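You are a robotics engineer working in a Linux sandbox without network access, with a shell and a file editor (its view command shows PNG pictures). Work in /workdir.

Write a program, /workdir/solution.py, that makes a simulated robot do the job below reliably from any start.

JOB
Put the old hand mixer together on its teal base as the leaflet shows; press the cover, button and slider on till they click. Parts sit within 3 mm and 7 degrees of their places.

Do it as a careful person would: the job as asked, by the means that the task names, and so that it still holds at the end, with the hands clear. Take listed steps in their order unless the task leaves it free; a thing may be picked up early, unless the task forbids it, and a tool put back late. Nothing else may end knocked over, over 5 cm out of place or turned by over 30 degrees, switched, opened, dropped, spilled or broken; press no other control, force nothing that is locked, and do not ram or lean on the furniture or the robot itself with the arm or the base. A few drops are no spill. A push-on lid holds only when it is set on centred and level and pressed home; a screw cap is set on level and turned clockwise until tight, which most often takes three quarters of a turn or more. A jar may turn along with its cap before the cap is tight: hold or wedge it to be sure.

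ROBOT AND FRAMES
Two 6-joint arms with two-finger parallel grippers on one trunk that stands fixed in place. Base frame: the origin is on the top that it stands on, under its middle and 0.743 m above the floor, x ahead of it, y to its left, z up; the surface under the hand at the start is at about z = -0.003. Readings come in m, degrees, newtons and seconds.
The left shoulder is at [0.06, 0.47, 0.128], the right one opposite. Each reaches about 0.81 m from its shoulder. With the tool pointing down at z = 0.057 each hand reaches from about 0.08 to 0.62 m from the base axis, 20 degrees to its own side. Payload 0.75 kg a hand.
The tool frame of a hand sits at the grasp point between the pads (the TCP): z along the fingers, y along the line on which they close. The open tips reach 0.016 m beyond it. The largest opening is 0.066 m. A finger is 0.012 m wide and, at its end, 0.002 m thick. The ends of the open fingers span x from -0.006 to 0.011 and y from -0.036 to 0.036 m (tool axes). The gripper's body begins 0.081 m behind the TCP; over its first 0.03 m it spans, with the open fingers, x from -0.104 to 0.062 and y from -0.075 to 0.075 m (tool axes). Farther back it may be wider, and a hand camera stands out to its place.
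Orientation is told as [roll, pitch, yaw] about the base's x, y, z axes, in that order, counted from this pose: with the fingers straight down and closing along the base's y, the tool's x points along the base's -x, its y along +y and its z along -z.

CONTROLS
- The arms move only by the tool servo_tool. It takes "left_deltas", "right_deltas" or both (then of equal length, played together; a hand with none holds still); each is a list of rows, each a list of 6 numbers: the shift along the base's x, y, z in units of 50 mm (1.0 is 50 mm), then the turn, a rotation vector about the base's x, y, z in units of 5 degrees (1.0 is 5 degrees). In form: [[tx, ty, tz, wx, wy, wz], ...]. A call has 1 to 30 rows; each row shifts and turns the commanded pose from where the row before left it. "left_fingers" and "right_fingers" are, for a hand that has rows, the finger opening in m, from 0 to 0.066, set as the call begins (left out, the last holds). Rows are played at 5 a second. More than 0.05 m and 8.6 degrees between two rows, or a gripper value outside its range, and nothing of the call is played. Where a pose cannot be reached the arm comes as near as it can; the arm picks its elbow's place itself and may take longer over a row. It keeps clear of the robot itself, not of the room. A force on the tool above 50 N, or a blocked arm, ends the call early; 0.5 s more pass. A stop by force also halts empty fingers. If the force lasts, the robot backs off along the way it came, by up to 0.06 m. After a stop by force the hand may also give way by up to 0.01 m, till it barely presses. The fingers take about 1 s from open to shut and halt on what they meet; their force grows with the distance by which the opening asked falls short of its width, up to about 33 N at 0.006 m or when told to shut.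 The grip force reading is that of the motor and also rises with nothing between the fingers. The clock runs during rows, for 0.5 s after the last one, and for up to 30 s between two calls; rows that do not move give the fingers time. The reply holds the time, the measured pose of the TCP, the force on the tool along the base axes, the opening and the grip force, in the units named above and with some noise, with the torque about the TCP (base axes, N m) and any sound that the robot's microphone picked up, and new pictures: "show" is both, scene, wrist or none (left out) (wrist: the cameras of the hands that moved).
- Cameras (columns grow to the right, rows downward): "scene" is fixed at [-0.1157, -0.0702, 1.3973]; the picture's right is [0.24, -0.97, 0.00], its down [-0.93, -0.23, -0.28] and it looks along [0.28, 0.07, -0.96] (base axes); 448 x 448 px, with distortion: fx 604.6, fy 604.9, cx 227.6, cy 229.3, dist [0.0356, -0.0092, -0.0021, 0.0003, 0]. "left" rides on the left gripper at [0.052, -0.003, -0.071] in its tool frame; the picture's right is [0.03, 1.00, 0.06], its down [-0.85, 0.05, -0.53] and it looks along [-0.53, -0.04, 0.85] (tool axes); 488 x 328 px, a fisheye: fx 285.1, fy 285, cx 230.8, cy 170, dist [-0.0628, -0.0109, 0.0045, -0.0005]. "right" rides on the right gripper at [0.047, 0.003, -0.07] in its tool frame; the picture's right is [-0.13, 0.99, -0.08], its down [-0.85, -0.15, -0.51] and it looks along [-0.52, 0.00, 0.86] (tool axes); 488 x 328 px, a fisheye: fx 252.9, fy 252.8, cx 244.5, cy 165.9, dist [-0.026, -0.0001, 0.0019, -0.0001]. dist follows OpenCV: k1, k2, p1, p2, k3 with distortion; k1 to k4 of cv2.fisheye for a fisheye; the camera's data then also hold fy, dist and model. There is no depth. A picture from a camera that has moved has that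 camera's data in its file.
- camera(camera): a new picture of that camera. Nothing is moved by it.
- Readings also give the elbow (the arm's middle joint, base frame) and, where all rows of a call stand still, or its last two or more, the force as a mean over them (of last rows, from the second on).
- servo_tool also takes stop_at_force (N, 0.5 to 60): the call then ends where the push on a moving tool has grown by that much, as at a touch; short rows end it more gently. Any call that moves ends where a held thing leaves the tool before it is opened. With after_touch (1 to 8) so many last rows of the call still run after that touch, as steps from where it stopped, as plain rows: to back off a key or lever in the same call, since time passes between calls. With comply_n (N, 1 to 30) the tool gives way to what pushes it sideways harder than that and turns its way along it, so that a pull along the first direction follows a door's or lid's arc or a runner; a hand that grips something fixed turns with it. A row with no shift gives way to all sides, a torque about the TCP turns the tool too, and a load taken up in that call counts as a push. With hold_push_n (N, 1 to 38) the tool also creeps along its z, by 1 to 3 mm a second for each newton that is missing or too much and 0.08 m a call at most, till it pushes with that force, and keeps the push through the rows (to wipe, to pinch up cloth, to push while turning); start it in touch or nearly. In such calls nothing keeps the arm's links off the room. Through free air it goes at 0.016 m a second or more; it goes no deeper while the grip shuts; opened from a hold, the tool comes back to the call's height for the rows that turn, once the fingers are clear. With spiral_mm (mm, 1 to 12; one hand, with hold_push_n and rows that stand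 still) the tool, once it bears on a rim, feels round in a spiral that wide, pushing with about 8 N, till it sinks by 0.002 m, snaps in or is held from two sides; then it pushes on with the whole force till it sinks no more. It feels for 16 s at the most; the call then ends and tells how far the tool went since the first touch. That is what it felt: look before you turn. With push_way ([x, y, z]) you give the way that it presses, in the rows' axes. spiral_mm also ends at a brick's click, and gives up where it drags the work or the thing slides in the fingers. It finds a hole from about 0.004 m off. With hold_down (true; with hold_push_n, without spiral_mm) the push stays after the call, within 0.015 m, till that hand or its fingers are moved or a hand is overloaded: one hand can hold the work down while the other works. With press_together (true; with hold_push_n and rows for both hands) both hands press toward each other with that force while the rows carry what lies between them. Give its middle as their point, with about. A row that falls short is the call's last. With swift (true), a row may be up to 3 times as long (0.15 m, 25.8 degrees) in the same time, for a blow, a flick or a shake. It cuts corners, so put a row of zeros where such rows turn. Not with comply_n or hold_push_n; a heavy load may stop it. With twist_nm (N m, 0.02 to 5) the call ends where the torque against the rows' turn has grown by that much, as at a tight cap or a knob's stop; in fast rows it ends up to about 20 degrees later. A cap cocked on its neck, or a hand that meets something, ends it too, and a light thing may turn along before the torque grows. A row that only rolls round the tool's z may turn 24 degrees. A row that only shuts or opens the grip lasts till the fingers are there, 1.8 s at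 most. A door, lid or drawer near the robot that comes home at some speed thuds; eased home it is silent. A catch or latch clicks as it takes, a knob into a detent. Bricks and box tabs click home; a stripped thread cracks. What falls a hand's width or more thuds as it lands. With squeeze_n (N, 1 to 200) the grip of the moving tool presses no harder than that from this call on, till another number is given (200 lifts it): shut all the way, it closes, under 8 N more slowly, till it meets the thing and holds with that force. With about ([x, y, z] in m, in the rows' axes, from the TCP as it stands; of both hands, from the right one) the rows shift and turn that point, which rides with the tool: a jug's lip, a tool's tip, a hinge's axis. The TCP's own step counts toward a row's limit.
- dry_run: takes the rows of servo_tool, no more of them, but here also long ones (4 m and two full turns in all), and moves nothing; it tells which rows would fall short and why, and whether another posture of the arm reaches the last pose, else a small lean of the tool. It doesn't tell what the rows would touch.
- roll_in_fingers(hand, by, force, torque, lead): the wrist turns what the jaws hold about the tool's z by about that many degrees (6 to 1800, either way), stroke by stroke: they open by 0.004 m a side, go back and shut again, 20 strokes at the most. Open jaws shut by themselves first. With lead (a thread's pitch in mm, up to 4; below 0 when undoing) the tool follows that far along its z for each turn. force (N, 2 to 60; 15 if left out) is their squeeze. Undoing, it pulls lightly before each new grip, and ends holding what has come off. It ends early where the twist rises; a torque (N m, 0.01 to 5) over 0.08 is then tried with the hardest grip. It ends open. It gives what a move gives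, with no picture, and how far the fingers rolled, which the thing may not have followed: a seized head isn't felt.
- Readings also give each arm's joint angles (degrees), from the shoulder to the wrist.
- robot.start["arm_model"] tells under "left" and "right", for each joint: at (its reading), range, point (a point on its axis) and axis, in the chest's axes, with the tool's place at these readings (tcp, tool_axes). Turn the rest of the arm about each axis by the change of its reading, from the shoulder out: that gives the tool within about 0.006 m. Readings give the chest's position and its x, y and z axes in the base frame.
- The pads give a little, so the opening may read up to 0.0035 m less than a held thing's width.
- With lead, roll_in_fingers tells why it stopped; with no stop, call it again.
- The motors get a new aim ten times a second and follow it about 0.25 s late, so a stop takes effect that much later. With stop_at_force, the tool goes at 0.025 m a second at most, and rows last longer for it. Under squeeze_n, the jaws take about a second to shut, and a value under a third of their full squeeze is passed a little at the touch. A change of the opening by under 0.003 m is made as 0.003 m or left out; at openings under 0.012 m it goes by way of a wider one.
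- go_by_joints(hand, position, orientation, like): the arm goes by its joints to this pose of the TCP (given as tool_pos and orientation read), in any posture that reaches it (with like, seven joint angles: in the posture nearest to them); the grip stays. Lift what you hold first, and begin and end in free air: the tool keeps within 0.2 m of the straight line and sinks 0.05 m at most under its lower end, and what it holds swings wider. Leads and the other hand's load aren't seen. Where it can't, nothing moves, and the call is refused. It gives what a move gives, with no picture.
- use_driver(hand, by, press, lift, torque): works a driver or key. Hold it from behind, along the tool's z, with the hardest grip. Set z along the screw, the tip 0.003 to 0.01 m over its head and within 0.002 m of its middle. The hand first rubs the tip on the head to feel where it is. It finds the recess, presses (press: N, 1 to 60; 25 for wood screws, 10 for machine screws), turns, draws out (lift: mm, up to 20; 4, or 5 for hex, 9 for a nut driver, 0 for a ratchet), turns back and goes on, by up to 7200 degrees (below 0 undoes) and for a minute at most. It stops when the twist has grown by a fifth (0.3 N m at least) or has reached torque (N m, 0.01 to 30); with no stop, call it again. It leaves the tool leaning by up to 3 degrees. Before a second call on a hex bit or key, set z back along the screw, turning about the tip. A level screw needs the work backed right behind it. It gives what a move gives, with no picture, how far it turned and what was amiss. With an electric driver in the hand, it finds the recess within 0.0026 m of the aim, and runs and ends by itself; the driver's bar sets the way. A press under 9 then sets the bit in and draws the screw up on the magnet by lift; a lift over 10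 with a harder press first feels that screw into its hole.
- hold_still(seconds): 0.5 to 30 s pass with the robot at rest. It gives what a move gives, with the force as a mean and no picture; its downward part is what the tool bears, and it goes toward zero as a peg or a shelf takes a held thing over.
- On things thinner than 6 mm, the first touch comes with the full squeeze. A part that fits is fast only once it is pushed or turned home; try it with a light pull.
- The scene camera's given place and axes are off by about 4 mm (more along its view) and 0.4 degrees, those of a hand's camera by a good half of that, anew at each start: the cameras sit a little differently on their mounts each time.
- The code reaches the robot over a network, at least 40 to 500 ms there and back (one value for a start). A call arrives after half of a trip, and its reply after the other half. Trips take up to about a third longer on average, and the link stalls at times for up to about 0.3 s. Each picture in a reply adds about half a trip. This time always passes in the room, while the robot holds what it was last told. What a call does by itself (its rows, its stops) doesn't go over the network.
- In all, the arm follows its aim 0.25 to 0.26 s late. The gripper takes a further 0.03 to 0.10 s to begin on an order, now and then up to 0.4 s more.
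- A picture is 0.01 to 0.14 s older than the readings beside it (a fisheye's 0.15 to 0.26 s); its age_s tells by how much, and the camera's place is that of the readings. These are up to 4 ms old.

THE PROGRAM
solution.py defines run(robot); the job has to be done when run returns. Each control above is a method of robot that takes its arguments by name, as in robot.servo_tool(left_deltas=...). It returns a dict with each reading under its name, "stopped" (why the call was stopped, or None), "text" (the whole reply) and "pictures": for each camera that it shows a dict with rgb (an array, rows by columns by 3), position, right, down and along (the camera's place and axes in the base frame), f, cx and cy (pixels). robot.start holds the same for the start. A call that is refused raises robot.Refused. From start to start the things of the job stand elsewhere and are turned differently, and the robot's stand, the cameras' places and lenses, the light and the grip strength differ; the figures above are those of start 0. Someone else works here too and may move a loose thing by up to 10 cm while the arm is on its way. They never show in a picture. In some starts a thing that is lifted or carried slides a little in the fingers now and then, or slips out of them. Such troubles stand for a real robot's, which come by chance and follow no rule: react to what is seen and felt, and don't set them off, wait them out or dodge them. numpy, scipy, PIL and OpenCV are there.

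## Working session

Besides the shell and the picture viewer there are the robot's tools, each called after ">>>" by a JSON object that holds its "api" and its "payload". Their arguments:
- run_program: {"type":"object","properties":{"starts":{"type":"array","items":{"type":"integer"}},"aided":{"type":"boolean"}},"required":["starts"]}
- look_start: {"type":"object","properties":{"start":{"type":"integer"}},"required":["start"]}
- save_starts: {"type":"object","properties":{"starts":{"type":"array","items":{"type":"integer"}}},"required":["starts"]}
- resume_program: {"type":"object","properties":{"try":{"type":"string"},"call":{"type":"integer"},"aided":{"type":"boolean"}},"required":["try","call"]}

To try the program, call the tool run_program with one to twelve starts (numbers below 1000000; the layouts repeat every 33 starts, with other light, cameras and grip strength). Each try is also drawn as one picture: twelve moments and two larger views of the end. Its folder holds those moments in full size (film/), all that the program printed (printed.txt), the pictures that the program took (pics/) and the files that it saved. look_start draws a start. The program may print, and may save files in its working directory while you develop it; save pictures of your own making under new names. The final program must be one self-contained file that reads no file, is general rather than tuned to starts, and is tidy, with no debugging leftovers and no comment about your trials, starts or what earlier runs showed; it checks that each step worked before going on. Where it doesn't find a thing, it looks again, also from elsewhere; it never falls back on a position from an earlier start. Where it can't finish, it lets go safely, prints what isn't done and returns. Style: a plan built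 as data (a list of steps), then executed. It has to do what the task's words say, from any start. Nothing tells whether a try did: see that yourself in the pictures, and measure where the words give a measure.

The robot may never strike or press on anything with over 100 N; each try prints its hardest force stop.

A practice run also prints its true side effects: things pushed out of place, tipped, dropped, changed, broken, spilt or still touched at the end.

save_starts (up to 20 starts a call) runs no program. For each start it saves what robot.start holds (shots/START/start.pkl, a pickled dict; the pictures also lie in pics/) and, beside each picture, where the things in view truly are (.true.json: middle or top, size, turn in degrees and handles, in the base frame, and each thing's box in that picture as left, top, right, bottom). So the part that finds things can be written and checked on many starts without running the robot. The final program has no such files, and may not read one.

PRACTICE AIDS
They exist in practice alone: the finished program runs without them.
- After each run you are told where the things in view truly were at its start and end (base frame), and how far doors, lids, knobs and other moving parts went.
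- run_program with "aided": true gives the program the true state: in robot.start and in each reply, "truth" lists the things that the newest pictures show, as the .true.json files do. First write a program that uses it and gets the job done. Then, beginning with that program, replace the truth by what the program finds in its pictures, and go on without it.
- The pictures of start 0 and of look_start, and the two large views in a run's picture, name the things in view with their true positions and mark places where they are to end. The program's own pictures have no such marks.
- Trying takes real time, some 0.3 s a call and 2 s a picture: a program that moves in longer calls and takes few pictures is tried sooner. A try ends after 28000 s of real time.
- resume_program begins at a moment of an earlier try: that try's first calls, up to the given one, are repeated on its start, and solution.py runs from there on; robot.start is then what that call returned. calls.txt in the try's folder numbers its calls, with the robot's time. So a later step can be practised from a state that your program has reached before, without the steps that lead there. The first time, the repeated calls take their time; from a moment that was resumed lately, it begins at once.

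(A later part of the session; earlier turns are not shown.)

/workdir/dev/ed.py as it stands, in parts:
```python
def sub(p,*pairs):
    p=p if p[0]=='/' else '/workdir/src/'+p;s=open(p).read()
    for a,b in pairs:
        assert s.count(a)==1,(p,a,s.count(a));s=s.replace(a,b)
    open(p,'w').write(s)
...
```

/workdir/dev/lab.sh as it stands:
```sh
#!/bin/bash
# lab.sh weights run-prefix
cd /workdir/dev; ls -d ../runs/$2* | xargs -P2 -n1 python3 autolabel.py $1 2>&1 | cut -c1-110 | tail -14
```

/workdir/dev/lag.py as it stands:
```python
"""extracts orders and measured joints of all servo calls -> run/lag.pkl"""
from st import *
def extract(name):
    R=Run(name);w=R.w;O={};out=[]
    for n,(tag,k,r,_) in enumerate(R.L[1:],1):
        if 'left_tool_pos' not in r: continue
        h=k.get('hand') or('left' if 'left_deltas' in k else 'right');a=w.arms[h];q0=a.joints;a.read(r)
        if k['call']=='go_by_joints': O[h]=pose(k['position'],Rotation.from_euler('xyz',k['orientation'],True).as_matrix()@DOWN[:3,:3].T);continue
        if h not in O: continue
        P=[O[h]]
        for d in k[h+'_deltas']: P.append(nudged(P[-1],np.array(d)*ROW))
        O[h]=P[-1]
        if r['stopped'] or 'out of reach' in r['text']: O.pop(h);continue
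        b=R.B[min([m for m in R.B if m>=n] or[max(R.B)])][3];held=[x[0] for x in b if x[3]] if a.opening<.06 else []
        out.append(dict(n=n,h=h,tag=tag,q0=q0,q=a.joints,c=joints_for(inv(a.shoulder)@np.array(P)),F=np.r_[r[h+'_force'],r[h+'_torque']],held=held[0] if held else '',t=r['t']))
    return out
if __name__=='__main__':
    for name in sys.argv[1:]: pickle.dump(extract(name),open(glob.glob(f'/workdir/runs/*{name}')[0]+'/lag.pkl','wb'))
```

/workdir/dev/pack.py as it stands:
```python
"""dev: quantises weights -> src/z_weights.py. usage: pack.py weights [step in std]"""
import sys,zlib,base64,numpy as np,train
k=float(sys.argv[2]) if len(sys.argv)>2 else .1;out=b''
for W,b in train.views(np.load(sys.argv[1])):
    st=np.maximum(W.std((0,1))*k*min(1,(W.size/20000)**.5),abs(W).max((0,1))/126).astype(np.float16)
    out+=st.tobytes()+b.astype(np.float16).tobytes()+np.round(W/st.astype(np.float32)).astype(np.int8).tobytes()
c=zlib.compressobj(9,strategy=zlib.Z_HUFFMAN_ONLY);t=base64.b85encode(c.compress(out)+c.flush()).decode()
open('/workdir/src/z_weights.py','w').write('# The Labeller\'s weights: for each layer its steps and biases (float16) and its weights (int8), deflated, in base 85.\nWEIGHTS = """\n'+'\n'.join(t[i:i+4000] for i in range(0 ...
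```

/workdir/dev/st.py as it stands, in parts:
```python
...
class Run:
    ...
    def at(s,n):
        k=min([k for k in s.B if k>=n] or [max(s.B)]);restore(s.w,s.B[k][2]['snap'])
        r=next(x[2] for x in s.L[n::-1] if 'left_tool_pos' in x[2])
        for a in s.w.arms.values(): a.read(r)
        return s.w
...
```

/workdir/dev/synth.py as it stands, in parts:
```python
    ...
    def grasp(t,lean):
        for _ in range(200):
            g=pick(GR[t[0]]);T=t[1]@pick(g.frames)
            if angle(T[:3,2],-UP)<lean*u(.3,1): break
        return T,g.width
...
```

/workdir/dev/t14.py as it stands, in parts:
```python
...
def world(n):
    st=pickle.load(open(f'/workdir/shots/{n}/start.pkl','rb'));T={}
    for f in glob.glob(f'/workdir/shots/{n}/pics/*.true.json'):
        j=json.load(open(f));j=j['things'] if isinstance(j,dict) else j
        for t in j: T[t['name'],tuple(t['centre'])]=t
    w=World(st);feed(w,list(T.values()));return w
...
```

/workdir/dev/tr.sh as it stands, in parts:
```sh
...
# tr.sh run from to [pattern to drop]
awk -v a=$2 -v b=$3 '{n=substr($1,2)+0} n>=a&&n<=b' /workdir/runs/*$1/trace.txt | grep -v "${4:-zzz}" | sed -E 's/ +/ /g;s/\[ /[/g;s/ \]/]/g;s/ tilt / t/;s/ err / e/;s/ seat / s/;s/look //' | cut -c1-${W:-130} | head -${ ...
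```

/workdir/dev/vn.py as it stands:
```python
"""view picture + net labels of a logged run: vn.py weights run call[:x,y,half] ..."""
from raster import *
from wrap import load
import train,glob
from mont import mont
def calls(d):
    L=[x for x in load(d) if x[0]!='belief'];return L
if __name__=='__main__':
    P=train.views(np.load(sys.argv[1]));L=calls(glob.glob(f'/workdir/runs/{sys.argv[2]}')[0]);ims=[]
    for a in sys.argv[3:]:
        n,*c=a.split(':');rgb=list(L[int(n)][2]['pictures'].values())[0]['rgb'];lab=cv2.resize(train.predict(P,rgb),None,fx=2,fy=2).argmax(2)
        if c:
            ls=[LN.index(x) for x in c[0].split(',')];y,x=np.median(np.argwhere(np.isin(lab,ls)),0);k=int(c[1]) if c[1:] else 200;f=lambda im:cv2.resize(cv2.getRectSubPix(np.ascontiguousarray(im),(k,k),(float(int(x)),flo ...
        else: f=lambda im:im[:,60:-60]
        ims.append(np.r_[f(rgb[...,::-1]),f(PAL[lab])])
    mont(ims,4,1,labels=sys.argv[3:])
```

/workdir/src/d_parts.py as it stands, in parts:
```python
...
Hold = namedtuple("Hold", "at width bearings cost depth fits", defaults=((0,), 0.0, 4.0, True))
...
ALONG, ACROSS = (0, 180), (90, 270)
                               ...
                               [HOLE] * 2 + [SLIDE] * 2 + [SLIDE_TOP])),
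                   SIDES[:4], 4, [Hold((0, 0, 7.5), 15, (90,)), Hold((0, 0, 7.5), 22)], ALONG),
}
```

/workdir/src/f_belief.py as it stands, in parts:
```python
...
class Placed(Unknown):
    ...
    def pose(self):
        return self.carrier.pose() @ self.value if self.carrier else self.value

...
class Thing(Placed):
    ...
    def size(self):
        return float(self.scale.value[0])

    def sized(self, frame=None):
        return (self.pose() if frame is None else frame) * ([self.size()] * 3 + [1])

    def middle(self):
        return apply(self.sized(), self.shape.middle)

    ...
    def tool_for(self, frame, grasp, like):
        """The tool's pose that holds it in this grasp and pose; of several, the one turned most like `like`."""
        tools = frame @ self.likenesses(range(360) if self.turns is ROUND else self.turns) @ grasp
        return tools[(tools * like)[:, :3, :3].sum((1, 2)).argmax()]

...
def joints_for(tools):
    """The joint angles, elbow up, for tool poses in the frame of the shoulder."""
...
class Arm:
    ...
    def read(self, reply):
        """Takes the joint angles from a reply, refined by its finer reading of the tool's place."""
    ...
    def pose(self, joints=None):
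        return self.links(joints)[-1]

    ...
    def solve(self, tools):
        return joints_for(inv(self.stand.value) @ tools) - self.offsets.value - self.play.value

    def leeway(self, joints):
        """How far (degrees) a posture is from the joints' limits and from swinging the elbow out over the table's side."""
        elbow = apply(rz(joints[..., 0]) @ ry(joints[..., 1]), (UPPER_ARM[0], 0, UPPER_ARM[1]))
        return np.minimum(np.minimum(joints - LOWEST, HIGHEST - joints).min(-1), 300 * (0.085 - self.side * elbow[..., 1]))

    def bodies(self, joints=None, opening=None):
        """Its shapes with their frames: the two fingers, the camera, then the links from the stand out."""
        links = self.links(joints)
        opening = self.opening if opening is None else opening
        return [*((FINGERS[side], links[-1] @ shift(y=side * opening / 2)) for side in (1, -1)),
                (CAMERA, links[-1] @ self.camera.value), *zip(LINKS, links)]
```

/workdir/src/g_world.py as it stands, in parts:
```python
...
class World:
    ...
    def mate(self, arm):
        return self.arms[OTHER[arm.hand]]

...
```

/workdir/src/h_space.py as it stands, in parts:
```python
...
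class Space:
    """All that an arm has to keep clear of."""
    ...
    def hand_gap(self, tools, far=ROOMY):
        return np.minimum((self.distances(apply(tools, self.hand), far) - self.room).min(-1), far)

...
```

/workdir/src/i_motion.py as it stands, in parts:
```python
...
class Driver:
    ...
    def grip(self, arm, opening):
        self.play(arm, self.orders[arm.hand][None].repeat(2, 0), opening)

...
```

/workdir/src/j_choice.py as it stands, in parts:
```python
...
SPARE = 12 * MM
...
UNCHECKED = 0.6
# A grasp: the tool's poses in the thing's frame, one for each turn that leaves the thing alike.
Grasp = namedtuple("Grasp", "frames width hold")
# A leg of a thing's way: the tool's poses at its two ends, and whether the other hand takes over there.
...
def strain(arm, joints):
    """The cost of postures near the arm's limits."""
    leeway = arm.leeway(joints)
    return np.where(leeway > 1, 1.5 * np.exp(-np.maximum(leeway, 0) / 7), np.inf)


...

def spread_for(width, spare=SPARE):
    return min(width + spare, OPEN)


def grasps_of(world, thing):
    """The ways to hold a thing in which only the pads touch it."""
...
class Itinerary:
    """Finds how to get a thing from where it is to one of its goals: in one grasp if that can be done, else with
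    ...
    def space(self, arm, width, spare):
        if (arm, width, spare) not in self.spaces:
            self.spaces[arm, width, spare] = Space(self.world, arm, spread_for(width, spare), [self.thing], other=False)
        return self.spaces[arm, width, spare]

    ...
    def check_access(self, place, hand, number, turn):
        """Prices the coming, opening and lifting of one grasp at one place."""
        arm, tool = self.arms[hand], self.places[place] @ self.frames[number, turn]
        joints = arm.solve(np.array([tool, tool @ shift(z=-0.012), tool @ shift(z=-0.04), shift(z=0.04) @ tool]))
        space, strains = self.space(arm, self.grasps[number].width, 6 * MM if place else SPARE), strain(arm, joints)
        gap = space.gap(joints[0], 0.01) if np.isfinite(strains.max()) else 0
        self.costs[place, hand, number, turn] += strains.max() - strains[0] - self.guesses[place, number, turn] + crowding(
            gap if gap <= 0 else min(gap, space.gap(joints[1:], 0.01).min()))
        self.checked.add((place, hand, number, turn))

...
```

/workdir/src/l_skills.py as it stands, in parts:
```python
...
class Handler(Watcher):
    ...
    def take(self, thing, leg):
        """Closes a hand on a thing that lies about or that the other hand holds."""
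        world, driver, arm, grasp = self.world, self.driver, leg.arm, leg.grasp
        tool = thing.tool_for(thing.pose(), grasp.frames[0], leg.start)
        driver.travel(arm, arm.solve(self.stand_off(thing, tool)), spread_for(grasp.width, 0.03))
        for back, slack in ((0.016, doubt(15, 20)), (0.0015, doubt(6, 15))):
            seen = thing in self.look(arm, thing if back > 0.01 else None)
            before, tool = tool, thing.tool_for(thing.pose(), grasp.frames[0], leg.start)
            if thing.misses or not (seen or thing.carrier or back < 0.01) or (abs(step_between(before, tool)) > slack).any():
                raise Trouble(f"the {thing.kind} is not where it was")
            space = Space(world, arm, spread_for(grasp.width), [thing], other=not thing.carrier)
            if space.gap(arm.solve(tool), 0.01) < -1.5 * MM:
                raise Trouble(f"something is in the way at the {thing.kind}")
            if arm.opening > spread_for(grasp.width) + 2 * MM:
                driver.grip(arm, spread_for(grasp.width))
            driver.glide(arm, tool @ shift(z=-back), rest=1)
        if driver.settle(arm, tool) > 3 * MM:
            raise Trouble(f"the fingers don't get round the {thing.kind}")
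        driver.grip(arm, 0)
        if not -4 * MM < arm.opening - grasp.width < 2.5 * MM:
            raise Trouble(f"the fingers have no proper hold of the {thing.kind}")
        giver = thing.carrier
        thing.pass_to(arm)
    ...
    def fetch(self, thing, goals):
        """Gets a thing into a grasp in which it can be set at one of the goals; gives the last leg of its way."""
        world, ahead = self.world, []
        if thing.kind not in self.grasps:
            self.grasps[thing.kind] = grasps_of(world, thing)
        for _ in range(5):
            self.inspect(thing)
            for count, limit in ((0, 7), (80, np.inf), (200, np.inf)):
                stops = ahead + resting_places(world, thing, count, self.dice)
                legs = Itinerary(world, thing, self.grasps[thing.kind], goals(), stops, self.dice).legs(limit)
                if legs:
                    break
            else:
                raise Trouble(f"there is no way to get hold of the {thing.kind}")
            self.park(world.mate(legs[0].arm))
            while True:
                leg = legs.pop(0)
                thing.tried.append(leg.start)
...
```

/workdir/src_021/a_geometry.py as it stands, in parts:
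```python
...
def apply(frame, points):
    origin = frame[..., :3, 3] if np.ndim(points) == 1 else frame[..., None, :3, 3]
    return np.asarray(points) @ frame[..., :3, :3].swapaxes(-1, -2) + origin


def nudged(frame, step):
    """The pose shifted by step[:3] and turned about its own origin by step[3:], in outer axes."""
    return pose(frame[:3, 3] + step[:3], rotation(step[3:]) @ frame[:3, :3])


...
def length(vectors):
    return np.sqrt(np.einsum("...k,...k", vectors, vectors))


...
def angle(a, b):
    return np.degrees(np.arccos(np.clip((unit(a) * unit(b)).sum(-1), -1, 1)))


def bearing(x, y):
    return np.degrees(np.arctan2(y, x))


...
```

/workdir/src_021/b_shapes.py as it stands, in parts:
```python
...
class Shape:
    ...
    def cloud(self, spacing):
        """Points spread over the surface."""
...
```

```bash
cd /workdir/dev; tail -1 /tmp/tr.txt; cat > /tmp/w.py <<'E'
import sys;sys.path.insert(0,'/workdir/dev')
from t14 import *
for n in(18,7,13,14):
    w=world(n);s=w.base.size();p=w.parts[7]
    near=sorted((cKDTree(apply(q.sized(),q.shape.cloud(.002))).query(apply(p.sized(),p.shape.cloud(.002)))[0].min()/MM,q.kind) for q in w.parts if q.found and q is not p)[0]
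    print(n,p.middle()/MM,'board frame',apply(inv(w.board.pose()),p.middle())/MM,np.array([390,155])*s,'yaw',round(bearing(*(inv(w.board.pose())@p.pose())[:2,0])),near)
    G=grasps_of(w,p);a=w.arms['left'];S=Space(w,a,.03,[p],other=False)
    T=[(g,t) for g in G for t in p.pose()@g.frames if t[2,2]<-.6]
    if n==18: print(*[f'{g.width/MM:.0f}/{angle(t[:3,2],-UP):.0f}:{Space(w,a,spread_for(g.width),[p],other=False).hand_gap(t)/MM:.0f},{S.gap(a.solve(t))/MM:.0f},{a.leeway(a.solve(t)):.0f}' for g,t in T])
E
python3 /tmp/w.py
```

```text
5000 [0.678 0.367] 743
18 [136.   50.    5.8] board frame [ -81.5 -157.9  -10.7] [365.  145.1] yaw 161 (np.float64(83.56803105359108), 'base')
14/50:-5,-7,4 14/50:-9,-9,21 14/40:-5,-6,13 14/40:-8,-9,13 14/30:-5,-6,13 14/30:-8,-9,14 14/20:-5,-7,14 14/20:-8,-8,22 14/10:-6,-7,17 14/10:-7,-8,32 14/0:-7,-7,22 14/0:-6,-8,42 14/10:-7,-8,30 14/10:-6,-7,36 14/20:-8,-8,21 14/20:-6,-6,30 14/30:-9,-9,13 14/30:-5,-6,23 14/40:-9,-9,14 14/40:-5,-6,15 14/50:-14,-14,20 14/50:-8,-8,3 21/50:-2,-2,36 21/50:-9,-9,18 21/40:-2,-2,35 21/40:-6,-6,24 21/30:1,1,33 21/30:-5,-5,30 21/20:-1,-1,33 21/20:-4,-4,35 21/10:-2,-2,37 21/10:-3,-3,40 21/0:-4,-3,42 21/0:-2,-1,43 21/10:-5,-5,39 21/10:-0,0,37 21/20:-6,-6,34 21/20:1,1,33 21/30:-8,-7,29 21/30:1,1,32 21/40:-9,-9,23 21/40:-1,-1,35 21/50:-14,-14,17 21/50:-8,-8,36
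7 [368.  378.2  -3. ] board frame [-377.    42.9  -10.5] [367.  145.9] yaw 80 (np.float64(54.658138541067174), 'switch')
13 [347.  316.   23.8] board frame [-336.3   60.7    6.8] [387.5 154. ] yaw -149 (np.float64(14.471700449663242), 'switch')
14 [245.  364.    4.8] board frame [-394.1  -59.7  -11. ] [378.5 150.4] yaw 74 (np.float64(58.999795922259096), 'switch')
```

```bash
cd /workdir/dev; cat > /tmp/e6.py <<'E'
import sys;sys.path.insert(0,'/workdir/dev')
from ed import *
sub('d_parts.py',('[Hold((0, 0, 7.5), 15, (90,)), Hold((0, 0, 7.5), 22)], ALONG)','''[Hold((0, 0, 7.5), 15, (90,)), Hold((0, 0, 7.5), 22),
                                  Hold((6, 0, 7.5), 15, (90,), 1.5), Hold((0, 4, 7.5), 22, cost=1.5)], ALONG)'''))
sub('j_choice.py',
('''one for each turn that leaves the thing alike.
Grasp = namedtuple("Grasp", "frames width hold")''','''one for each turn that leaves the thing alike; spare: how much wider than
# the thing the fingers are opened.
Grasp = namedtuple("Grasp", "frames width hold spare", defaults=(SPARE,))'''),
('''        space, strains = self.space(arm, self.grasps[number].width, 6 * MM if place else SPARE), strain(arm, joints)''',
'''        space, strains = self.space(arm, grasp.width, 6 * MM if place else grasp.spare), strain(arm, joints)'''),
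('''        arm, tool = self.arms[hand], self.places''','''        arm, grasp, tool = self.arms[hand], self.grasps[number], self.places'''),
('def spread_for(width, spare=SPARE):','def spread_for(width, spare):'))
sub('l_skills.py',
('''        tool = thing.tool_for(thing.pose(), grasp.frames[0], leg.start)
        driver.travel''','''        tool, opening = thing.tool_for(thing.pose(), grasp.frames[0], leg.start), spread_for(grasp.width, grasp.spare)
        driver.travel'''),
('Space(world, arm, spread_for(grasp.width), [thing]','Space(world, arm, opening, [thing]'),
('''            if arm.opening > spread_for(grasp.width) + 2 * MM:
                driver.grip(arm, spread_for(grasp.width))''','''            if arm.opening > opening + 2 * MM:
                driver.grip(arm, opening)'''),
('''            for count, limit in ((0, 7), (80, np.inf), (200, np.inf)):
''','''            for count, limit, spare in ((0, 8, SPARE), (80, np.inf, SPARE), (160, np.inf, SPARE / 2)):
                grasps = [grasp._replace(spare=spare) for grasp in self.grasps[thing.kind]]
'''),
('Itinerary(world, thing, self.grasps[thing.kind], goals()','Itinerary(world, thing, grasps, goals()'))
E
python3 /tmp/e6.py; python3 t14.py 3 5 7 13 14 18 | cut -c1-170
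cat > sm.py <<'E'
"""sm.py run-prefix: per step: calls, takes (t), descents (d), troubles (!)"""
import sys,glob,re
for d in sorted(glob.glob(f'/workdir/runs/{sys.argv[1]}*')):
    out=[];odd=[];cur=None
    for l in open(d+'/trace.txt'):
        if l[0]!='#': odd.append(l.strip()[:110]);continue
        n=int(l.split()[0][1:])
        if ' == ' in l: w=l.split();cur=[(w[3][:3] if w[2]=='fit' else w[2][:2].upper()),n,0,'',0,0];out.append(cur);low=0
        cur[2]=n
        if ' take ' in l and 'TROUBLE' not in l: cur[3]+=l.split()[2][0];low=0
        if l.strip().endswith(' lower'): low=1
        if 'settle' in l and low: cur[4]+=1
        if 'TROUBLE' in l or 'REFUSED' in l or 'CRASH' in l or(' > ' in l and not l.strip().endswith('> heard: snap')): odd.append(re.sub(' +',' ',l.strip())[:120]);cur[5]+='TROUBLE' in l
    print(d.split('start')[1],' '.join(f"{k}{'.'+t if len(t)>1 else ''}{a or ''}{'!'*x}" for k,a0,b,t,a,x in out[1:]),n)
    for o in odd[:int(sys.argv[2]) if sys.argv[2:] else 6]: print('    ',o)
E
python3 sm.py 021_start2[02][1257] 4
```

```text
3 cove121:r>l.9/1s/2+1 slid90:l>r.9/1s/29+6
5 gear116:l>r>l.10/2s/175+25 cove121:r>l.7/1s/3+2 slid180:l>r.10/0s/2+1
7 brid0:r>l.11/1s/32+7 cove121:r>l.8/1s/7+6 slid90:l.l.16/0s/25+1 butt0:r.l.10/0s/40+0
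13 
14 gear116:l>r.6/0s/21+1 slid0:l.r.11/0s/32+0
18 cove121:r>l.8/1s/2+1
201 PL cap1 swi1 gea2 gea5 mot5 bri1 spr1 plu1 cov.rl3 PR but1 PR sli1 PR 618
207 PL cap1 swi1 gea! gea! gea! gea! gea! gea! 131
     #116 TROUBLE inspect the right arm has no free way
     #119 TROUBLE inspect the right arm has no free way
     #121 TROUBLE inspect the right arm has no free way
     #123 TROUBLE inspect the right arm has no free way
222 PL cap1 swi2 gea1 gea1 mot1 bri1 spr! spr! spr! spr! spr! spr! 632
     #320 TROUBLE fit there is no way to get hold of the spring
     #426 TROUBLE inspect the spring can't be made out
     #448 TROUBLE fit there is no way to get hold of the spring
     #513 TROUBLE fit there is no way to get hold of the spring
225 PL cap1 swi1 gea1 gea1 mot1 bri1 spr1 plu1 cov.rl4 PR but2 PR sli2 PR 591
227 PL cap1 swi1 gea1 gea5 mot! mot2 bri1 spr! spr! spr! spr! spr! spr! 860
     #255 > stopped in row 7 (right hand): the held thing left the tool; the commanded pose is now the measured one
     #255 TROUBLE take the motor has slipped out of the fingers
     #452 TROUBLE inspect the spring can't be made out
     #583 TROUBLE fit there is no way to get hold of the spring
```

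```bash
cd /workdir/dev; for i in $(seq 56); do pgrep -f "dev/train.py" >/dev/null || break; grep -q '^9000' /tmp/tr.txt && break; sleep 10; done; sleep 3; tail -1 /tmp/tr.txt
```

```text
9000 [0.578 0.291] 1349
```

```bash
cd /workdir/dev; python3 pack.py ../data/w5.npy; cp -r ../src ../src_022; df -h /workdir | tail -1; du -sh ../runs | tail -1; (nohup sh -c 'for i in $(seq 200); do free -m | sed -n 2p; sleep 20; done' > /tmp/mem.txt 2>&1 &)
```

```text
203174
/dev/vda        252G   13G   69G  16% /
2.5G	../runs
```

>>> {"api": "run_program", "payload": {"starts": [255,256,260,263,233,240,236,238,249,253], "aided": true}}

```text
start 255: the program ran to its end; ended at 1712 s after 992 calls; force stops 2, the hardest at 70 N; side effects: none; picture: runs/022_start255/film.png
truly, at the start (base frame, m): mixer base middle [0.292, 0.011, 0.022], turned 12.0 degrees; mixer motor middle [0.387, 0.17, 0.024], turned -24.0 degrees; capacitor middle [0.273, -0.133, 0.024], turned -106.0 degrees; switch block middle [0.297, 0.307, 0.048], turned 175.0 degrees; gear spindle middle [0.226, 0.164, 0.014], turned 38.0 degrees; gear spindle middle [0.331, 0.404, 0.01], turned -168.0 degrees; gear bridge middle [0.215, -0.178, 0.022], turned 114.0 degrees; eject spring middle [0.345, -0.418, -0.003], turned -170.0 degrees; eject plunger middle [0.162, 0.022, 0.025], turned 56.0 degrees; mixer cover middle [0.431, -0.273, 0.035], turned 69.0 degrees; eject button middle [0.29, -0.447, -0.001], turned 6.0 degrees; speed slider middle [0.201, 0.218, 0.014], turned 92.0 degrees; pine work board middle [0.309, -0.02, -0.001], turned -83.0 degrees; mixer leaflet middle [0.634, 0.011, 0.123], turned -91.0 degrees
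truly, at the end (base frame, m): mixer base middle [0.291, 0.015, 0.022], turned 12.0 degrees; mixer cover middle [0.291, 0.015, 0.081], turned 12.0 degrees; eject button middle [0.236, 0.002, 0.094], turned 10.0 degrees; speed slider middle [0.263, 0.029, 0.091], turned 12.0 degrees; pine work board middle [0.309, -0.02, -0.001], turned -83.0 degrees; pot of basil middle [0.647, -0.472, 0.115], turned 109.0 degrees; lid middle [0.68, 0.504, 0.132], turned -96.0 degrees
fit gear: the right arm was held up on its way
fit motor: the right arm was held up on its way
fit spring: something is in the way at the spring
fit button: the button is not where it was
fit button: the button is not where it was
fit button: the button doesn't go into its seat
left 0 calls 992 cpu 123

start 256: the program ran to its end; ended at 1386 s after 636 calls; force stops 0; side effects: none; picture: runs/022_start256/film.png
truly, at the start (base frame, m): mixer base middle [0.298, -0.026, 0.029], turned 72.0 degrees; mixer motor middle [0.459, 0.05, 0.032], turned 57.0 degrees; capacitor middle [0.327, 0.107, 0.031], turned -159.0 degrees; switch block middle [0.408, 0.265, 0.057], turned 144.0 degrees; gear spindle middle [0.18, 0.085, 0.011], turned -36.0 degrees; gear spindle middle [0.324, 0.367, 0.009], turned -33.0 degrees; gear bridge middle [0.28, -0.262, 0.029], turned -95.0 degrees; eject spring middle [0.182, -0.036, 0.002], turned -91.0 degrees; eject plunger middle [0.22, -0.229, 0.032], turned 60.0 degrees; mixer cover middle [0.489, -0.26, 0.035], turned 91.0 degrees; eject button middle [0.383, -0.277, 0.021], turned 65.0 degrees; speed slider middle [0.466, 0.256, 0.021], turned -95.0 degrees; pine work board middle [0.348, -0.068, 0.005], turned -93.0 degrees;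 mixer leaflet middle [0.631, -0.061, 0.129], turned -92.0 degrees; pot of basil middle [0.612, -0.552, 0.121], turned 108.0 degrees
truly, at the end (base frame, m): mixer base middle [0.298, 0.019, 0.029], turned -26.0 degrees; mixer cover middle [0.298, 0.019, 0.091], turned -26.0 degrees; eject button middle [0.246, 0.045, 0.105], turned -62.0 degrees; speed slider middle [0.285, 0.049, 0.101], turned -27.0 degrees; lid middle [0.627, 0.477, 0.128], turned -143.0 degrees; pine work board middle [0.348, -0.068, 0.005], turned -93.0 degrees; canister middle [0.627, 0.477, 0.058], turned -143.0 degrees; pot of basil middle [0.612, -0.552, 0.121], turned 108.0 degrees
fit gear: the gear is not where it was
fit gear: the gear is not where it was
fit spring: the spring is not where it was
fit spring: the spring is not where it was
left 0 calls 636 cpu 90

start 260: the program ran to its end; ended at 1389 s after 657 calls; force stops 0; side effects: none; picture: runs/022_start260/film.png
truly, at the start (base frame, m): mixer base middle [0.333, -0.035, 0.03], turned -95.0 degrees; mixer motor middle [0.464, -0.044, 0.033], turned -112.0 degrees; capacitor middle [0.31, -0.17, 0.032], turned -169.0 degrees; switch block middle [0.426, 0.306, 0.056], turned -112.0 degrees; gear spindle middle [0.455, 0.369, 0.018], turned -105.0 degrees; gear spindle middle [0.217, 0.086, 0.018], turned 49.0 degrees; gear bridge middle [0.22, -0.109, 0.03], turned 113.0 degrees; eject spring middle [0.216, 0.015, 0.005], turned 76.0 degrees; eject plunger middle [0.39, 0.221, 0.033], turned 170.0 degrees; mixer cover middle [0.462, -0.287, 0.043], turned 172.0 degrees; eject button middle [0.307, -0.295, 0.023], turned -74.0 degrees; speed slider middle [0.393, 0.363, 0.006], turned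 177.0 degrees; pine work board middle [0.368, -0.019, 0.007], turned -95.0 degrees; mixer leaflet middle [0.647, -0.045, 0.132], turned -95.0 degrees
truly, at the end (base frame, m): mixer base middle [0.328, 0.01, 0.03], turned -19.0 degrees; switch block middle [0.312, 0.036, 0.06], turned -19.0 degrees; eject plunger middle [0.276, 0.027, 0.086], turned -86.0 degrees; mixer cover middle [0.328, 0.01, 0.088], turned -19.0 degrees; eject button middle [0.276, 0.027, 0.101], turned -158.0 degrees; speed slider middle [0.312, 0.036, 0.098], turned 161.0 degrees; pot of basil middle [0.601, -0.535, 0.124], turned 105.0 degrees; pine work board middle [0.368, -0.019, 0.007], turned -95.0 degrees; lid middle [0.671, 0.48, 0.134], turned -113.0 degrees; canister middle [0.671, 0.48, 0.063], turned -113.0 degrees
fit button: the left arm was held up on its way
left 0 calls 657 cpu 95

start 263: the program ran to its end; ended at 1383 s after 658 calls; force stops 0; side effects: none; picture: runs/022_start263/film.png
truly, at the start (base frame, m): mixer base middle [0.376, 0.027, 0.031], turned 64.0 degrees; mixer motor middle [0.482, 0.018, 0.033], turned 71.0 degrees; capacitor middle [0.35, 0.254, 0.033], turned -72.0 degrees; switch block middle [0.419, 0.322, 0.058], turned 9.0 degrees; gear spindle middle [0.302, 0.213, 0.023], turned -103.0 degrees; gear spindle middle [0.269, 0.416, 0.019], turned 91.0 degrees; gear bridge middle [0.16, -0.135, 0.009], turned -5.0 degrees; eject spring middle [0.199, 0.1, 0.005], turned 83.0 degrees; eject plunger middle [0.23, -0.324, 0.034], turned -75.0 degrees; mixer cover middle [0.463, -0.358, 0.036], turned 7.0 degrees; eject button middle [0.325, -0.251, 0.023], turned -41.0 degrees; speed slider middle [0.251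, 0.337, 0.023], turned -26.0 degrees; pine work board middle [0.351, 0.015, 0.007], turned -94.0 degrees; mixer leaflet middle [0.63, -0.003, 0.132], turned -94.0 degrees
truly, at the end (base frame, m): mixer base middle [0.319, -0.007, 0.031], turned 5.0 degrees; mixer cover middle [0.319, -0.007, 0.09], turned 5.0 degrees; eject button middle [0.263, -0.01, 0.104], turned 158.0 degrees; speed slider middle [0.293, 0.011, 0.1], turned -176.0 degrees; pot of basil middle [0.599, -0.494, 0.124], turned 106.0 degrees; pine work board middle [0.351, 0.015, 0.007], turned -94.0 degrees; lid middle [0.701, 0.458, 0.139], turned -81.0 degrees
fit bridge: the bridge is not where it was
fit bridge: the bridge is not where it was
fit bridge: the bridge is not where it was
left 0 calls 658 cpu 92

start 233: the program ran to its end; ended at 1043 s after 571 calls; force stops 0; side effects: none; picture: runs/022_start233/film.png
truly, at the start (base frame, m): mixer base middle [0.166, 0.066, 0.025], turned 90.0 degrees; mixer motor middle [0.383, 0.102, 0.028], turned -61.0 degrees; capacitor middle [0.273, -0.157, 0.028], turned -23.0 degrees; switch block middle [0.268, 0.297, 0.053], turned 147.0 degrees; gear spindle middle [0.375, 0.435, 0.013], turned -168.0 degrees; gear spindle middle [0.187, 0.238, 0.017], turned -108.0 degrees; gear bridge middle [0.161, -0.18, 0.026], turned -63.0 degrees; eject spring middle [0.17, -0.096, 0.017], turned 144.0 degrees; eject plunger middle [0.372, 0.348, 0.029], turned 107.0 degrees; mixer cover middle [0.385, -0.339, 0.039], turned 114.0 degrees; eject button middle [0.443, -0.19, 0.017], turned 114.0 degrees; speed slider middle [0.123, 0.295, 0.017], turned -101.0 degrees; pine work board middle [0.285, -0.02, 0.001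], turned -83.0 degrees; mixer leaflet middle [0.598, 0.097, 0.125], turned -83.0 degrees
truly, at the end (base frame, m): mixer base middle [0.233, 0.036, 0.025], turned 164.0 degrees; eject plunger middle [0.291, 0.019, 0.085], turned -120.0 degrees; mixer cover middle [0.233, 0.036, 0.088], turned 164.0 degrees; eject button middle [0.291, 0.019, 0.102], turned -133.0 degrees; speed slider middle [0.252, 0.008, 0.098], turned -15.0 degrees; lid middle [0.58, 0.535, 0.126], turned -59.0 degrees; canister middle [0.58, 0.535, 0.055], turned -59.0 degrees; pine work board middle [0.285, -0.02, 0.001], turned -83.0 degrees; pot of basil middle [0.655, -0.427, 0.117], turned 115.0 degrees
fit switch: the switch is not where it was
fit button: row 24 steps farther than a row can; nothing moved
left 0 calls 571 cpu 87

start 240: the program ran to its end; ended at 988 s after 574 calls; force stops 0; side effects: none; picture: runs/022_start240/film.png
truly, at the start (base frame, m): mixer base middle [0.319, -0.045, 0.024], turned 167.0 degrees; mixer motor middle [0.359, 0.241, 0.027], turned -14.0 degrees; capacitor middle [0.232, -0.214, 0.026], turned 172.0 degrees; switch block middle [0.33, 0.294, 0.052], turned -117.0 degrees; gear spindle middle [0.227, 0.154, 0.015], turned 138.0 degrees; gear spindle middle [0.405, 0.397, 0.011], turned 132.0 degrees; gear bridge middle [0.276, -0.342, 0.024], turned -133.0 degrees; eject spring middle [0.345, -0.411, 0.015], turned -35.0 degrees; eject plunger middle [0.211, -0.162, 0.027], turned 15.0 degrees; mixer cover middle [0.38, -0.284, 0.061], turned 85.0 degrees; eject button middle [0.188, -0.184, 0.016], turned 71.0 degrees; speed slider middle [0.198, 0.082, 0.015], turned 56.0 degrees; pine work board middle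 [0.308, -0.045, -0.001], turned -85.0 degrees; mixer leaflet middle [0.586, 0.074, 0.123], turned -88.0 degrees
truly, at the end (base frame, m): mixer base middle [0.266, -0.019, 0.024], turned -145.0 degrees; switch block middle [0.3, -0.022, 0.056], turned -145.0 degrees; mixer cover middle [0.266, -0.019, 0.087], turned -145.0 degrees; eject button middle [0.315, 0.015, 0.101], turned -8.0 degrees; speed slider middle [0.3, -0.022, 0.097], turned 35.0 degrees; canister middle [0.575, 0.574, 0.054], turned -79.0 degrees; pine work board middle [0.308, -0.045, -0.001], turned -85.0 degrees; pot of basil middle [0.672, -0.457, 0.115], turned 116.0 degrees
fit spring: the spring is not where it was
fit cover: the right arm was held up on its way
left 0 calls 574 cpu 76

start 236: the program ran to its end; ended at 2399 s after 1374 calls; force stops 0; side effects: none; picture: runs/022_start236/film.png
truly, at the start (base frame, m): mixer base middle [0.272, 0.158, 0.025], turned 166.0 degrees; mixer motor middle [0.472, -0.02, 0.028], turned 162.0 degrees; capacitor middle [0.208, -0.035, 0.028], turned -59.0 degrees; switch block middle [0.369, 0.311, 0.053], turned 120.0 degrees; gear spindle middle [0.234, 0.418, 0.005], turned -172.0 degrees; gear spindle middle [0.287, 0.251, 0.017], turned 108.0 degrees; gear bridge middle [0.466, -0.254, 0.026], turned -168.0 degrees; eject spring middle [0.246, 0.031, 0.017], turned -41.0 degrees; eject plunger middle [0.297, -0.368, 0.029], turned -171.0 degrees; mixer cover middle [0.265, -0.243, 0.039], turned -67.0 degrees; eject button middle [0.359, -0.369, 0.018], turned -23.0 degrees; speed slider middle [0.148, 0.326, 0.0], turned 81.0 degrees; pine work board middle [0.348, -0.014, 0.001], turned -91.0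 degrees; mixer leaflet middle [0.636, 0.019, 0.125], turned -88.0 degrees; lid middle [0.634, 0.481, 0.128], turned -139.0 degrees; canister middle [0.634, 0.481, 0.056], turned -139.0 degrees
truly, at the end (base frame, m): mixer base middle [0.322, -0.003, 0.025], turned 52.0 degrees; switch block middle [0.291, -0.01, 0.057], turned -129.0 degrees; eject plunger middle [0.285, -0.049, 0.085], turned 112.0 degrees; mixer cover middle [0.322, -0.003, 0.087], turned 52.0 degrees; eject button middle [0.285, -0.049, 0.101], turned -127.0 degrees; speed slider middle [0.315, 0.216, 0.018], turned 73.0 degrees; lid middle [0.634, 0.481, 0.128], turned -139.0 degrees; canister middle [0.634, 0.481, 0.056], turned -139.0 degrees; pot of basil middle [0.643, -0.482, 0.118], turned 110.0 degrees; pine work board middle [0.348, -0.014, 0.001], turned -91.0 degrees
fit cover: the cover is not where it was
fit slider: the slider doesn't go into its seat
fit slider: the slider doesn't go into its seat
fit slider: the slider doesn't go into its seat
fit slider: the slider doesn't go into its seat
fit slider: the slider doesn't go into its seat
fit slider: the slider doesn't go into its seat
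left 2 calls 1374 cpu 245

start 238: the program ran to its end; ended at 1275 s after 624 calls; force stops 0; side effects: none; picture: runs/022_start238/film.png
truly, at the start (base frame, m): mixer base middle [0.179, 0.15, 0.022], turned -99.0 degrees; mixer motor middle [0.36, 0.043, 0.025], turned 83.0 degrees; capacitor middle [0.28, 0.065, 0.024], turned 13.0 degrees; switch block middle [0.325, 0.316, 0.049], turned 124.0 degrees; gear spindle middle [0.258, 0.198, 0.014], turned 91.0 degrees; gear spindle middle [0.26, 0.259, 0.014], turned -130.0 degrees; gear bridge middle [0.163, -0.381, 0.005], turned -69.0 degrees; eject spring middle [0.328, -0.364, 0.014], turned -166.0 degrees; eject plunger middle [0.184, -0.011, 0.025], turned -110.0 degrees; mixer cover middle [0.285, -0.214, 0.035], turned -86.0 degrees; eject button middle [0.253, -0.353, 0.014], turned -120.0 degrees; speed slider middle [0.356, 0.412, -0.003], turned 15.0 degrees; pine work board middle [0.312, 0.003, -0.001], turned -92.0 degrees; mixer leaflet middle [0.595, -0.017, 0.123], turned -97.0 degrees
truly, at the end (base frame, m): mixer base middle [0.245, -0.016, 0.022], turned -63.0 degrees; eject plunger middle [0.22, 0.034, 0.079], turned -152.0 degrees; mixer cover middle [0.245, -0.016, 0.081], turned -64.0 degrees; eject button middle [0.22, 0.034, 0.094], turned 72.0 degrees; speed slider middle [0.252, 0.015, 0.091], turned -63.0 degrees; lid middle [0.635, 0.451, 0.129], turned -62.0 degrees; canister middle [0.635, 0.451, 0.056], turned -62.0 degrees; pot of basil middle [0.616, -0.558, 0.115], turned 108.0 degrees; pine work board middle [0.312, 0.003, -0.001], turned -92.0 degrees
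fit spring: the right arm can't get out of the way
fit slider: the slider is not where it was
fit slider: the slider is not where it was
left 0 calls 624 cpu 128

start 249: the program ran to its end; ended at 1057 s after 589 calls; force stops 0; side effects: none; picture: runs/022_start249/film.png
truly, at the start (base frame, m): mixer base middle [0.272, -0.02, 0.031], turned -84.0 degrees; mixer motor middle [0.382, -0.03, 0.034], turned -94.0 degrees; capacitor middle [0.368, 0.337, 0.016], turned -71.0 degrees; switch block middle [0.322, 0.295, 0.058], turned -53.0 degrees; gear spindle middle [0.238, 0.158, 0.023], turned 157.0 degrees; gear spindle middle [0.424, 0.357, 0.019], turned 88.0 degrees; gear bridge middle [0.201, -0.268, 0.031], turned 39.0 degrees; eject spring middle [0.325, -0.148, 0.023], turned 138.0 degrees; eject plunger middle [0.155, -0.231, 0.034], turned -30.0 degrees; mixer cover middle [0.313, -0.314, 0.044], turned -103.0 degrees; eject button middle [0.148, -0.14, 0.024], turned 176.0 degrees; speed slider middle [0.136, 0.05, 0.006], turned 69.0 degrees; pine work board middle [0.291, -0.037, 0.008], turned -92.0 degrees; mixer leaflet middle [0.637, 0.051, 0.132], turned -100.0 degrees; pot of basil middle [0.605, -0.532, 0.125], turned 105.0 degrees
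truly, at the end (base frame, m): mixer base middle [0.272, -0.021, 0.031], turned -84.0 degrees; mixer cover middle [0.272, -0.021, 0.09], turned -84.0 degrees; eject button middle [0.266, 0.034, 0.103], turned -87.0 degrees; speed slider middle [0.29, 0.005, 0.1], turned -83.0 degrees; pine work board middle [0.291, -0.036, 0.008], turned -92.0 degrees; pot of basil middle [0.605, -0.532, 0.125], turned 105.0 degrees
left 0 calls 589 cpu 98

start 253: the program ran to its end; ended at 1140 s after 585 calls; force stops 0; side effects: none; picture: runs/022_start253/film.png
truly, at the start (base frame, m): mixer base middle [0.304, 0.034, 0.026], turned 101.0 degrees; mixer motor middle [0.4, 0.003, 0.029], turned 74.0 degrees; capacitor middle [0.269, -0.116, 0.028], turned 21.0 degrees; switch block middle [0.394, 0.264, 0.053], turned -67.0 degrees; gear spindle middle [0.153, -0.093, 0.006], turned -84.0 degrees; gear spindle middle [0.157, 0.138, 0.006], turned 165.0 degrees; gear bridge middle [0.33, -0.109, 0.026], turned -137.0 degrees; eject spring middle [0.208, -0.149, 0.018], turned 103.0 degrees; eject plunger middle [0.285, 0.262, 0.029], turned -87.0 degrees; mixer cover middle [0.519, -0.233, 0.034], turned 80.0 degrees; eject button middle [0.301, -0.401, 0.018], turned -76.0 degrees; speed slider middle [0.341, 0.321, 0.018], turned 92.0 degrees; pine work board middle [0.35, -0.052, 0.002], turned -91.0 degrees; mixer leaflet middle [0.626, -0.064, 0.126], turned -89.0 degrees
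truly, at the end (base frame, m): mixer base middle [0.27, 0.03, 0.026], turned 107.0 degrees; switch block middle [0.258, 0.0, 0.057], turned -73.0 degrees; eject plunger middle [0.287, -0.026, 0.084], turned 42.0 degrees; mixer cover middle [0.27, 0.03, 0.086], turned 107.0 degrees; eject button middle [0.287, -0.026, 0.1], turned 106.0 degrees; speed slider middle [0.258, 0.0, 0.097], turned 107.0 degrees; pine work board middle [0.35, -0.052, 0.002], turned -91.0 degrees; lid middle [0.659, 0.43, 0.131], turned -47.0 degrees; lid middle [0.612, 0.607, 0.117], turned -63.0 degrees; canister middle [0.659, 0.43, 0.059], turned -47.0 degrees; pot of basil middle [0.634, -0.556, 0.118], turned 111.0 degrees; jar of green olives middle [0.612, 0.607, 0.057], turned -63.0 degrees
left 0 calls 585 cpu 95
```

```bash
cd /workdir/dev; sort -k3 -n /tmp/mem.txt | tail -1; python3 sm.py 022 0; grep -h " > " ../runs/022*/trace.txt | grep -v "heard: snap$" | cut -c1-230; (nohup ./lab.sh ../data/w5.npy 022 > /tmp/lab.txt 2>&1 &)
```

```text
Mem:            3983        1405        1815          13        1023        2577
233 PL cap1 swi! swi1 gea1 gea1 mot1 bri1 spr1 plu1 cov.rl2 PR but but1 PR sli1 PR 571
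236 PL cap1 swi1 gea1 gea.lr1 mot1 bri1 spr1 plu1 cov! cov.rl2 PR but1 PR sli12! sli12! sli12! sli12! sli12! sli12! 1374
238 PL cap1 swi1 gea1 gea1 mot1 bri4 spr! spr1 plu1 cov.rl3 PR but1 PR sli! sli! sli.lr2 PR 624
240 PL cap1 swi1 gea1 gea1 mot1 bri5 spr! spr1 plu1 cov! cov2 PR but1 PR sli2 PR 574
249 PL cap1 swi1 gea1 gea1 mot1 bri1 spr1 plu7 cov.rl3 PR but1 PR sli1 PR 589
253 PL cap1 swi1 gea.rl1 gea.lr1 mot1 bri1 spr1 plu1 cov.rl2 PR but2 PR sli1 PR 585
255 PL cap1 swi1 gea! gea1 gea1 mot! mot2 bri1 spr! spr1 plu2 cov.rl6 PR but! but! but12! but2 PR sli12 PR 992
256 PL cap1 swi2 gea! gea! gea.lr1 gea.lr1 mot1 bri1 spr! spr! spr1 plu2 cov.rl2 PR but1 PR sli1 PR 636
260 PL cap1 swi1 gea1 gea1 mot5 bri1 spr1 plu1 cov.rl5 PR but! but1 PR sli2 PR 657
263 PL cap2 swi1 gea1 gea1 mot1 bri! bri! bri! bri.rl1 spr1 plu1 cov.rl2 PR but1 PR sli1 PR 658
#292   > right hand out of reach, approached as far as the arm can: row 4 (row 4: the arm would meet the robot's body; short by 0.007 m and 0.0 degrees)
#400   > stopped in row 14 (right hand): the held thing left the tool; the commanded pose is now the measured one
#124   > stopped in row 4 (right hand): the force on the tool passed its limit at 56 N (the readings are from after the stop); the commanded pose is now the measured one
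#227   > stopped in row 13 (right hand): the force on the tool passed its limit at 70 N (the readings are from after the stop); the commanded pose is now the measured one
#529   > left hand out of reach, approached as far as the arm can: row 21 (row 21: the arm would meet the robot's body; short by 0.015 m and 6.0 degrees)
```

```bash
cd /workdir/dev; cat > path.py <<'E'
"""path.py run call: gaps along the rows of a servo call"""
from st import *
import lag
def poses(R,n,h):
    O=None
    for m,(tag,k,r,_) in enumerate(R.L[1:n+1],1):
        if k.get('hand')==h and 'refused' not in r: O=pose(k['position'],Rotation.from_euler('xyz',k['orientation'],True).as_matrix()@DOWN[:3,:3].T)
        if h+'_deltas' in k and('refused' not in r or m==n):
            P=[O]
            for d in k[h+'_deltas']: P.append(nudged(P[-1],np.array(d)*ROW))
            O=P[-1]
    return np.array(P)
if __name__=='__main__':
    R=Run(sys.argv[1])
    for n in map(int,sys.argv[2:]):
        k=R.L[n][1];h='left' if 'left_deltas' in k else 'right';P=poses(R,n,h);w=R.at(max(m for m in R.B if m<n));r=next(x[2] for x in R.L[n-1::-1] if 'left_tool_pos' in x[2]);[a.read(r) for a in w.arms.values()];a=w.arms[h];S=Space(w,a);Q=joints_for(inv(a.shoulder)@P);Q+=sag(Q);r=R.L[n][2]
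        print(n,h,len(P),'F',r.get(h+'_force'),'at',r.get(h+'_tool_pos'),'mate',w.mate(a).pose()[:3,3]/MM)
        for i,q in list(enumerate(Q))[::max(1,len(Q)//8)]:
            pts=np.concatenate([apply(f,s.points) for s,f in a.bodies(q)[4:]]);H=apply(a.pose(q),S.hand)
            print(i,a.pose(q)[:3,3]/MM,q.round(),'gap',round(S.gap(q)/MM),'ymin',(pts[pts[:,1].argmin()]/MM).round(),'mast',round(length(H[:,:2]).min()/MM),'turret',round(length((H-a.shoulder[:3,3])[:,:2]).min()/MM))
E
python3 path.py 022_start255 124 227 | tr -s ' ' | sed 's/\.\([] ]\)/\1/g'
```

```text
124 right 31 F [2.7, 2.6, -1.8] at [0.3653, -0.3074, 0.0814] mate [243 -12.1 69.5]
0 [ 368 -294.3 61.2] [ 45 21 103 -28 83 -59] gap -3 ymin [ 81 -525 80] mast 331 turret 299
3 [ 351.3 -280.6 52.1] [ 43 21 101 -18 83 -47] gap -2 ymin [ 80 -526 80] mast 346 turret 299
6 [ 336.9 -261.7 47.8] [ 41 22 99 -7 84 -34] gap 0 ymin [ 78 -526 80] mast 341 turret 309
9 [ 325.6 -238.3 48.9] [ 39 22 97 3 84 -21] gap 6 ymin [ 76 -527 80] mast 338 turret 328
12 [ 318.5 -211.8 56 ] [37 23 96 14 85 -8] gap 7 ymin [ 74 -528 80] mast 332 turret 336
15 [ 316.2 -183.8 69.4] [36 23 94 25 85 6] gap 17 ymin [ 72 -528 80] mast 329 turret 350
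18 [ 319.5 -155.7 89.5] [34 24 92 36 86 19] gap 22 ymin [ 71 -529 80] mast 327 turret 351
21 [ 328.4 -129.8 115.9] [32 25 90 47 86 33] gap 18 ymin [ 69 -529 80] mast 336 turret 356
24 [ 343.3 -107.7 149 ] [30 25 88 58 87 47] gap 19 ymin [ 67 -529 80] mast 331 turret 370
27 [327.4 -76.6 111 ] [33 29 93 67 81 47] gap -7 ymin [ 70 -529 80] mast 302 turret 377
30 [313.2 -68.1 79.4] [35 31 96 68 77 43] gap -7 ymin [ 72 -528 80] mast 286 turret 374
227 right 31 F [-2.1, -2.4, 1.6] at [0.2184, -0.162, 0.1548] mate [318.4 17.4 65.4]
0 [362.9 -53.7 70.7] [33 43 75 63 86 49] gap 15 ymin [ 69 -528 81] mast 333 turret 426
3 [ 399.2 -102.5 166.9] [27 31 75 60 89 49] gap 30 ymin [ 62 -530 80] mast 381 turret 408
6 [ 357.8 -130.7 185 ] [26 22 86 59 91 49] gap 30 ymin [ 62 -530 80] mast 352 turret 363
9 [ 250 -148.8 132.1] [ 31 19 108 61 92 48] gap 30 ymin [ 67 -529 81] mast 270 turret 295
12 [ 139.2 -190.2 104.3] [ 36 16 129 63 93 48] gap 14 ymin [ 72 -528 81] mast 209 turret 205
15 [ 127.3 -214.6 88.3] [ 39 15 127 51 93 38] gap 18 ymin [ 75 -527 81] mast 214 turret 200
18 [ 127.4 -241 74 ] [ 41 15 125 40 93 26] gap 24 ymin [ 78 -526 81] mast 234 turret 193
21 [ 138.5 -265.9 63.2] [ 44 14 123 28 92 15] gap 29 ymin [ 80 -525 81] mast 250 turret 180
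24 [ 159.7 -287 57.3] [ 47 14 121 15 92 4] gap 30 ymin [ 83 -524 81] mast 260 turret 178
27 [ 188.9 -301.7 57.5] [ 50 13 119 3 92 -7] gap 30 ymin [ 85 -522 81] mast 265 turret 196
30 [ 224.3 -308.6 65.3] [ 52 12 117 -9 92 -19] gap 30 ymin [ 88 -521 81] mast 274 turret 199
```

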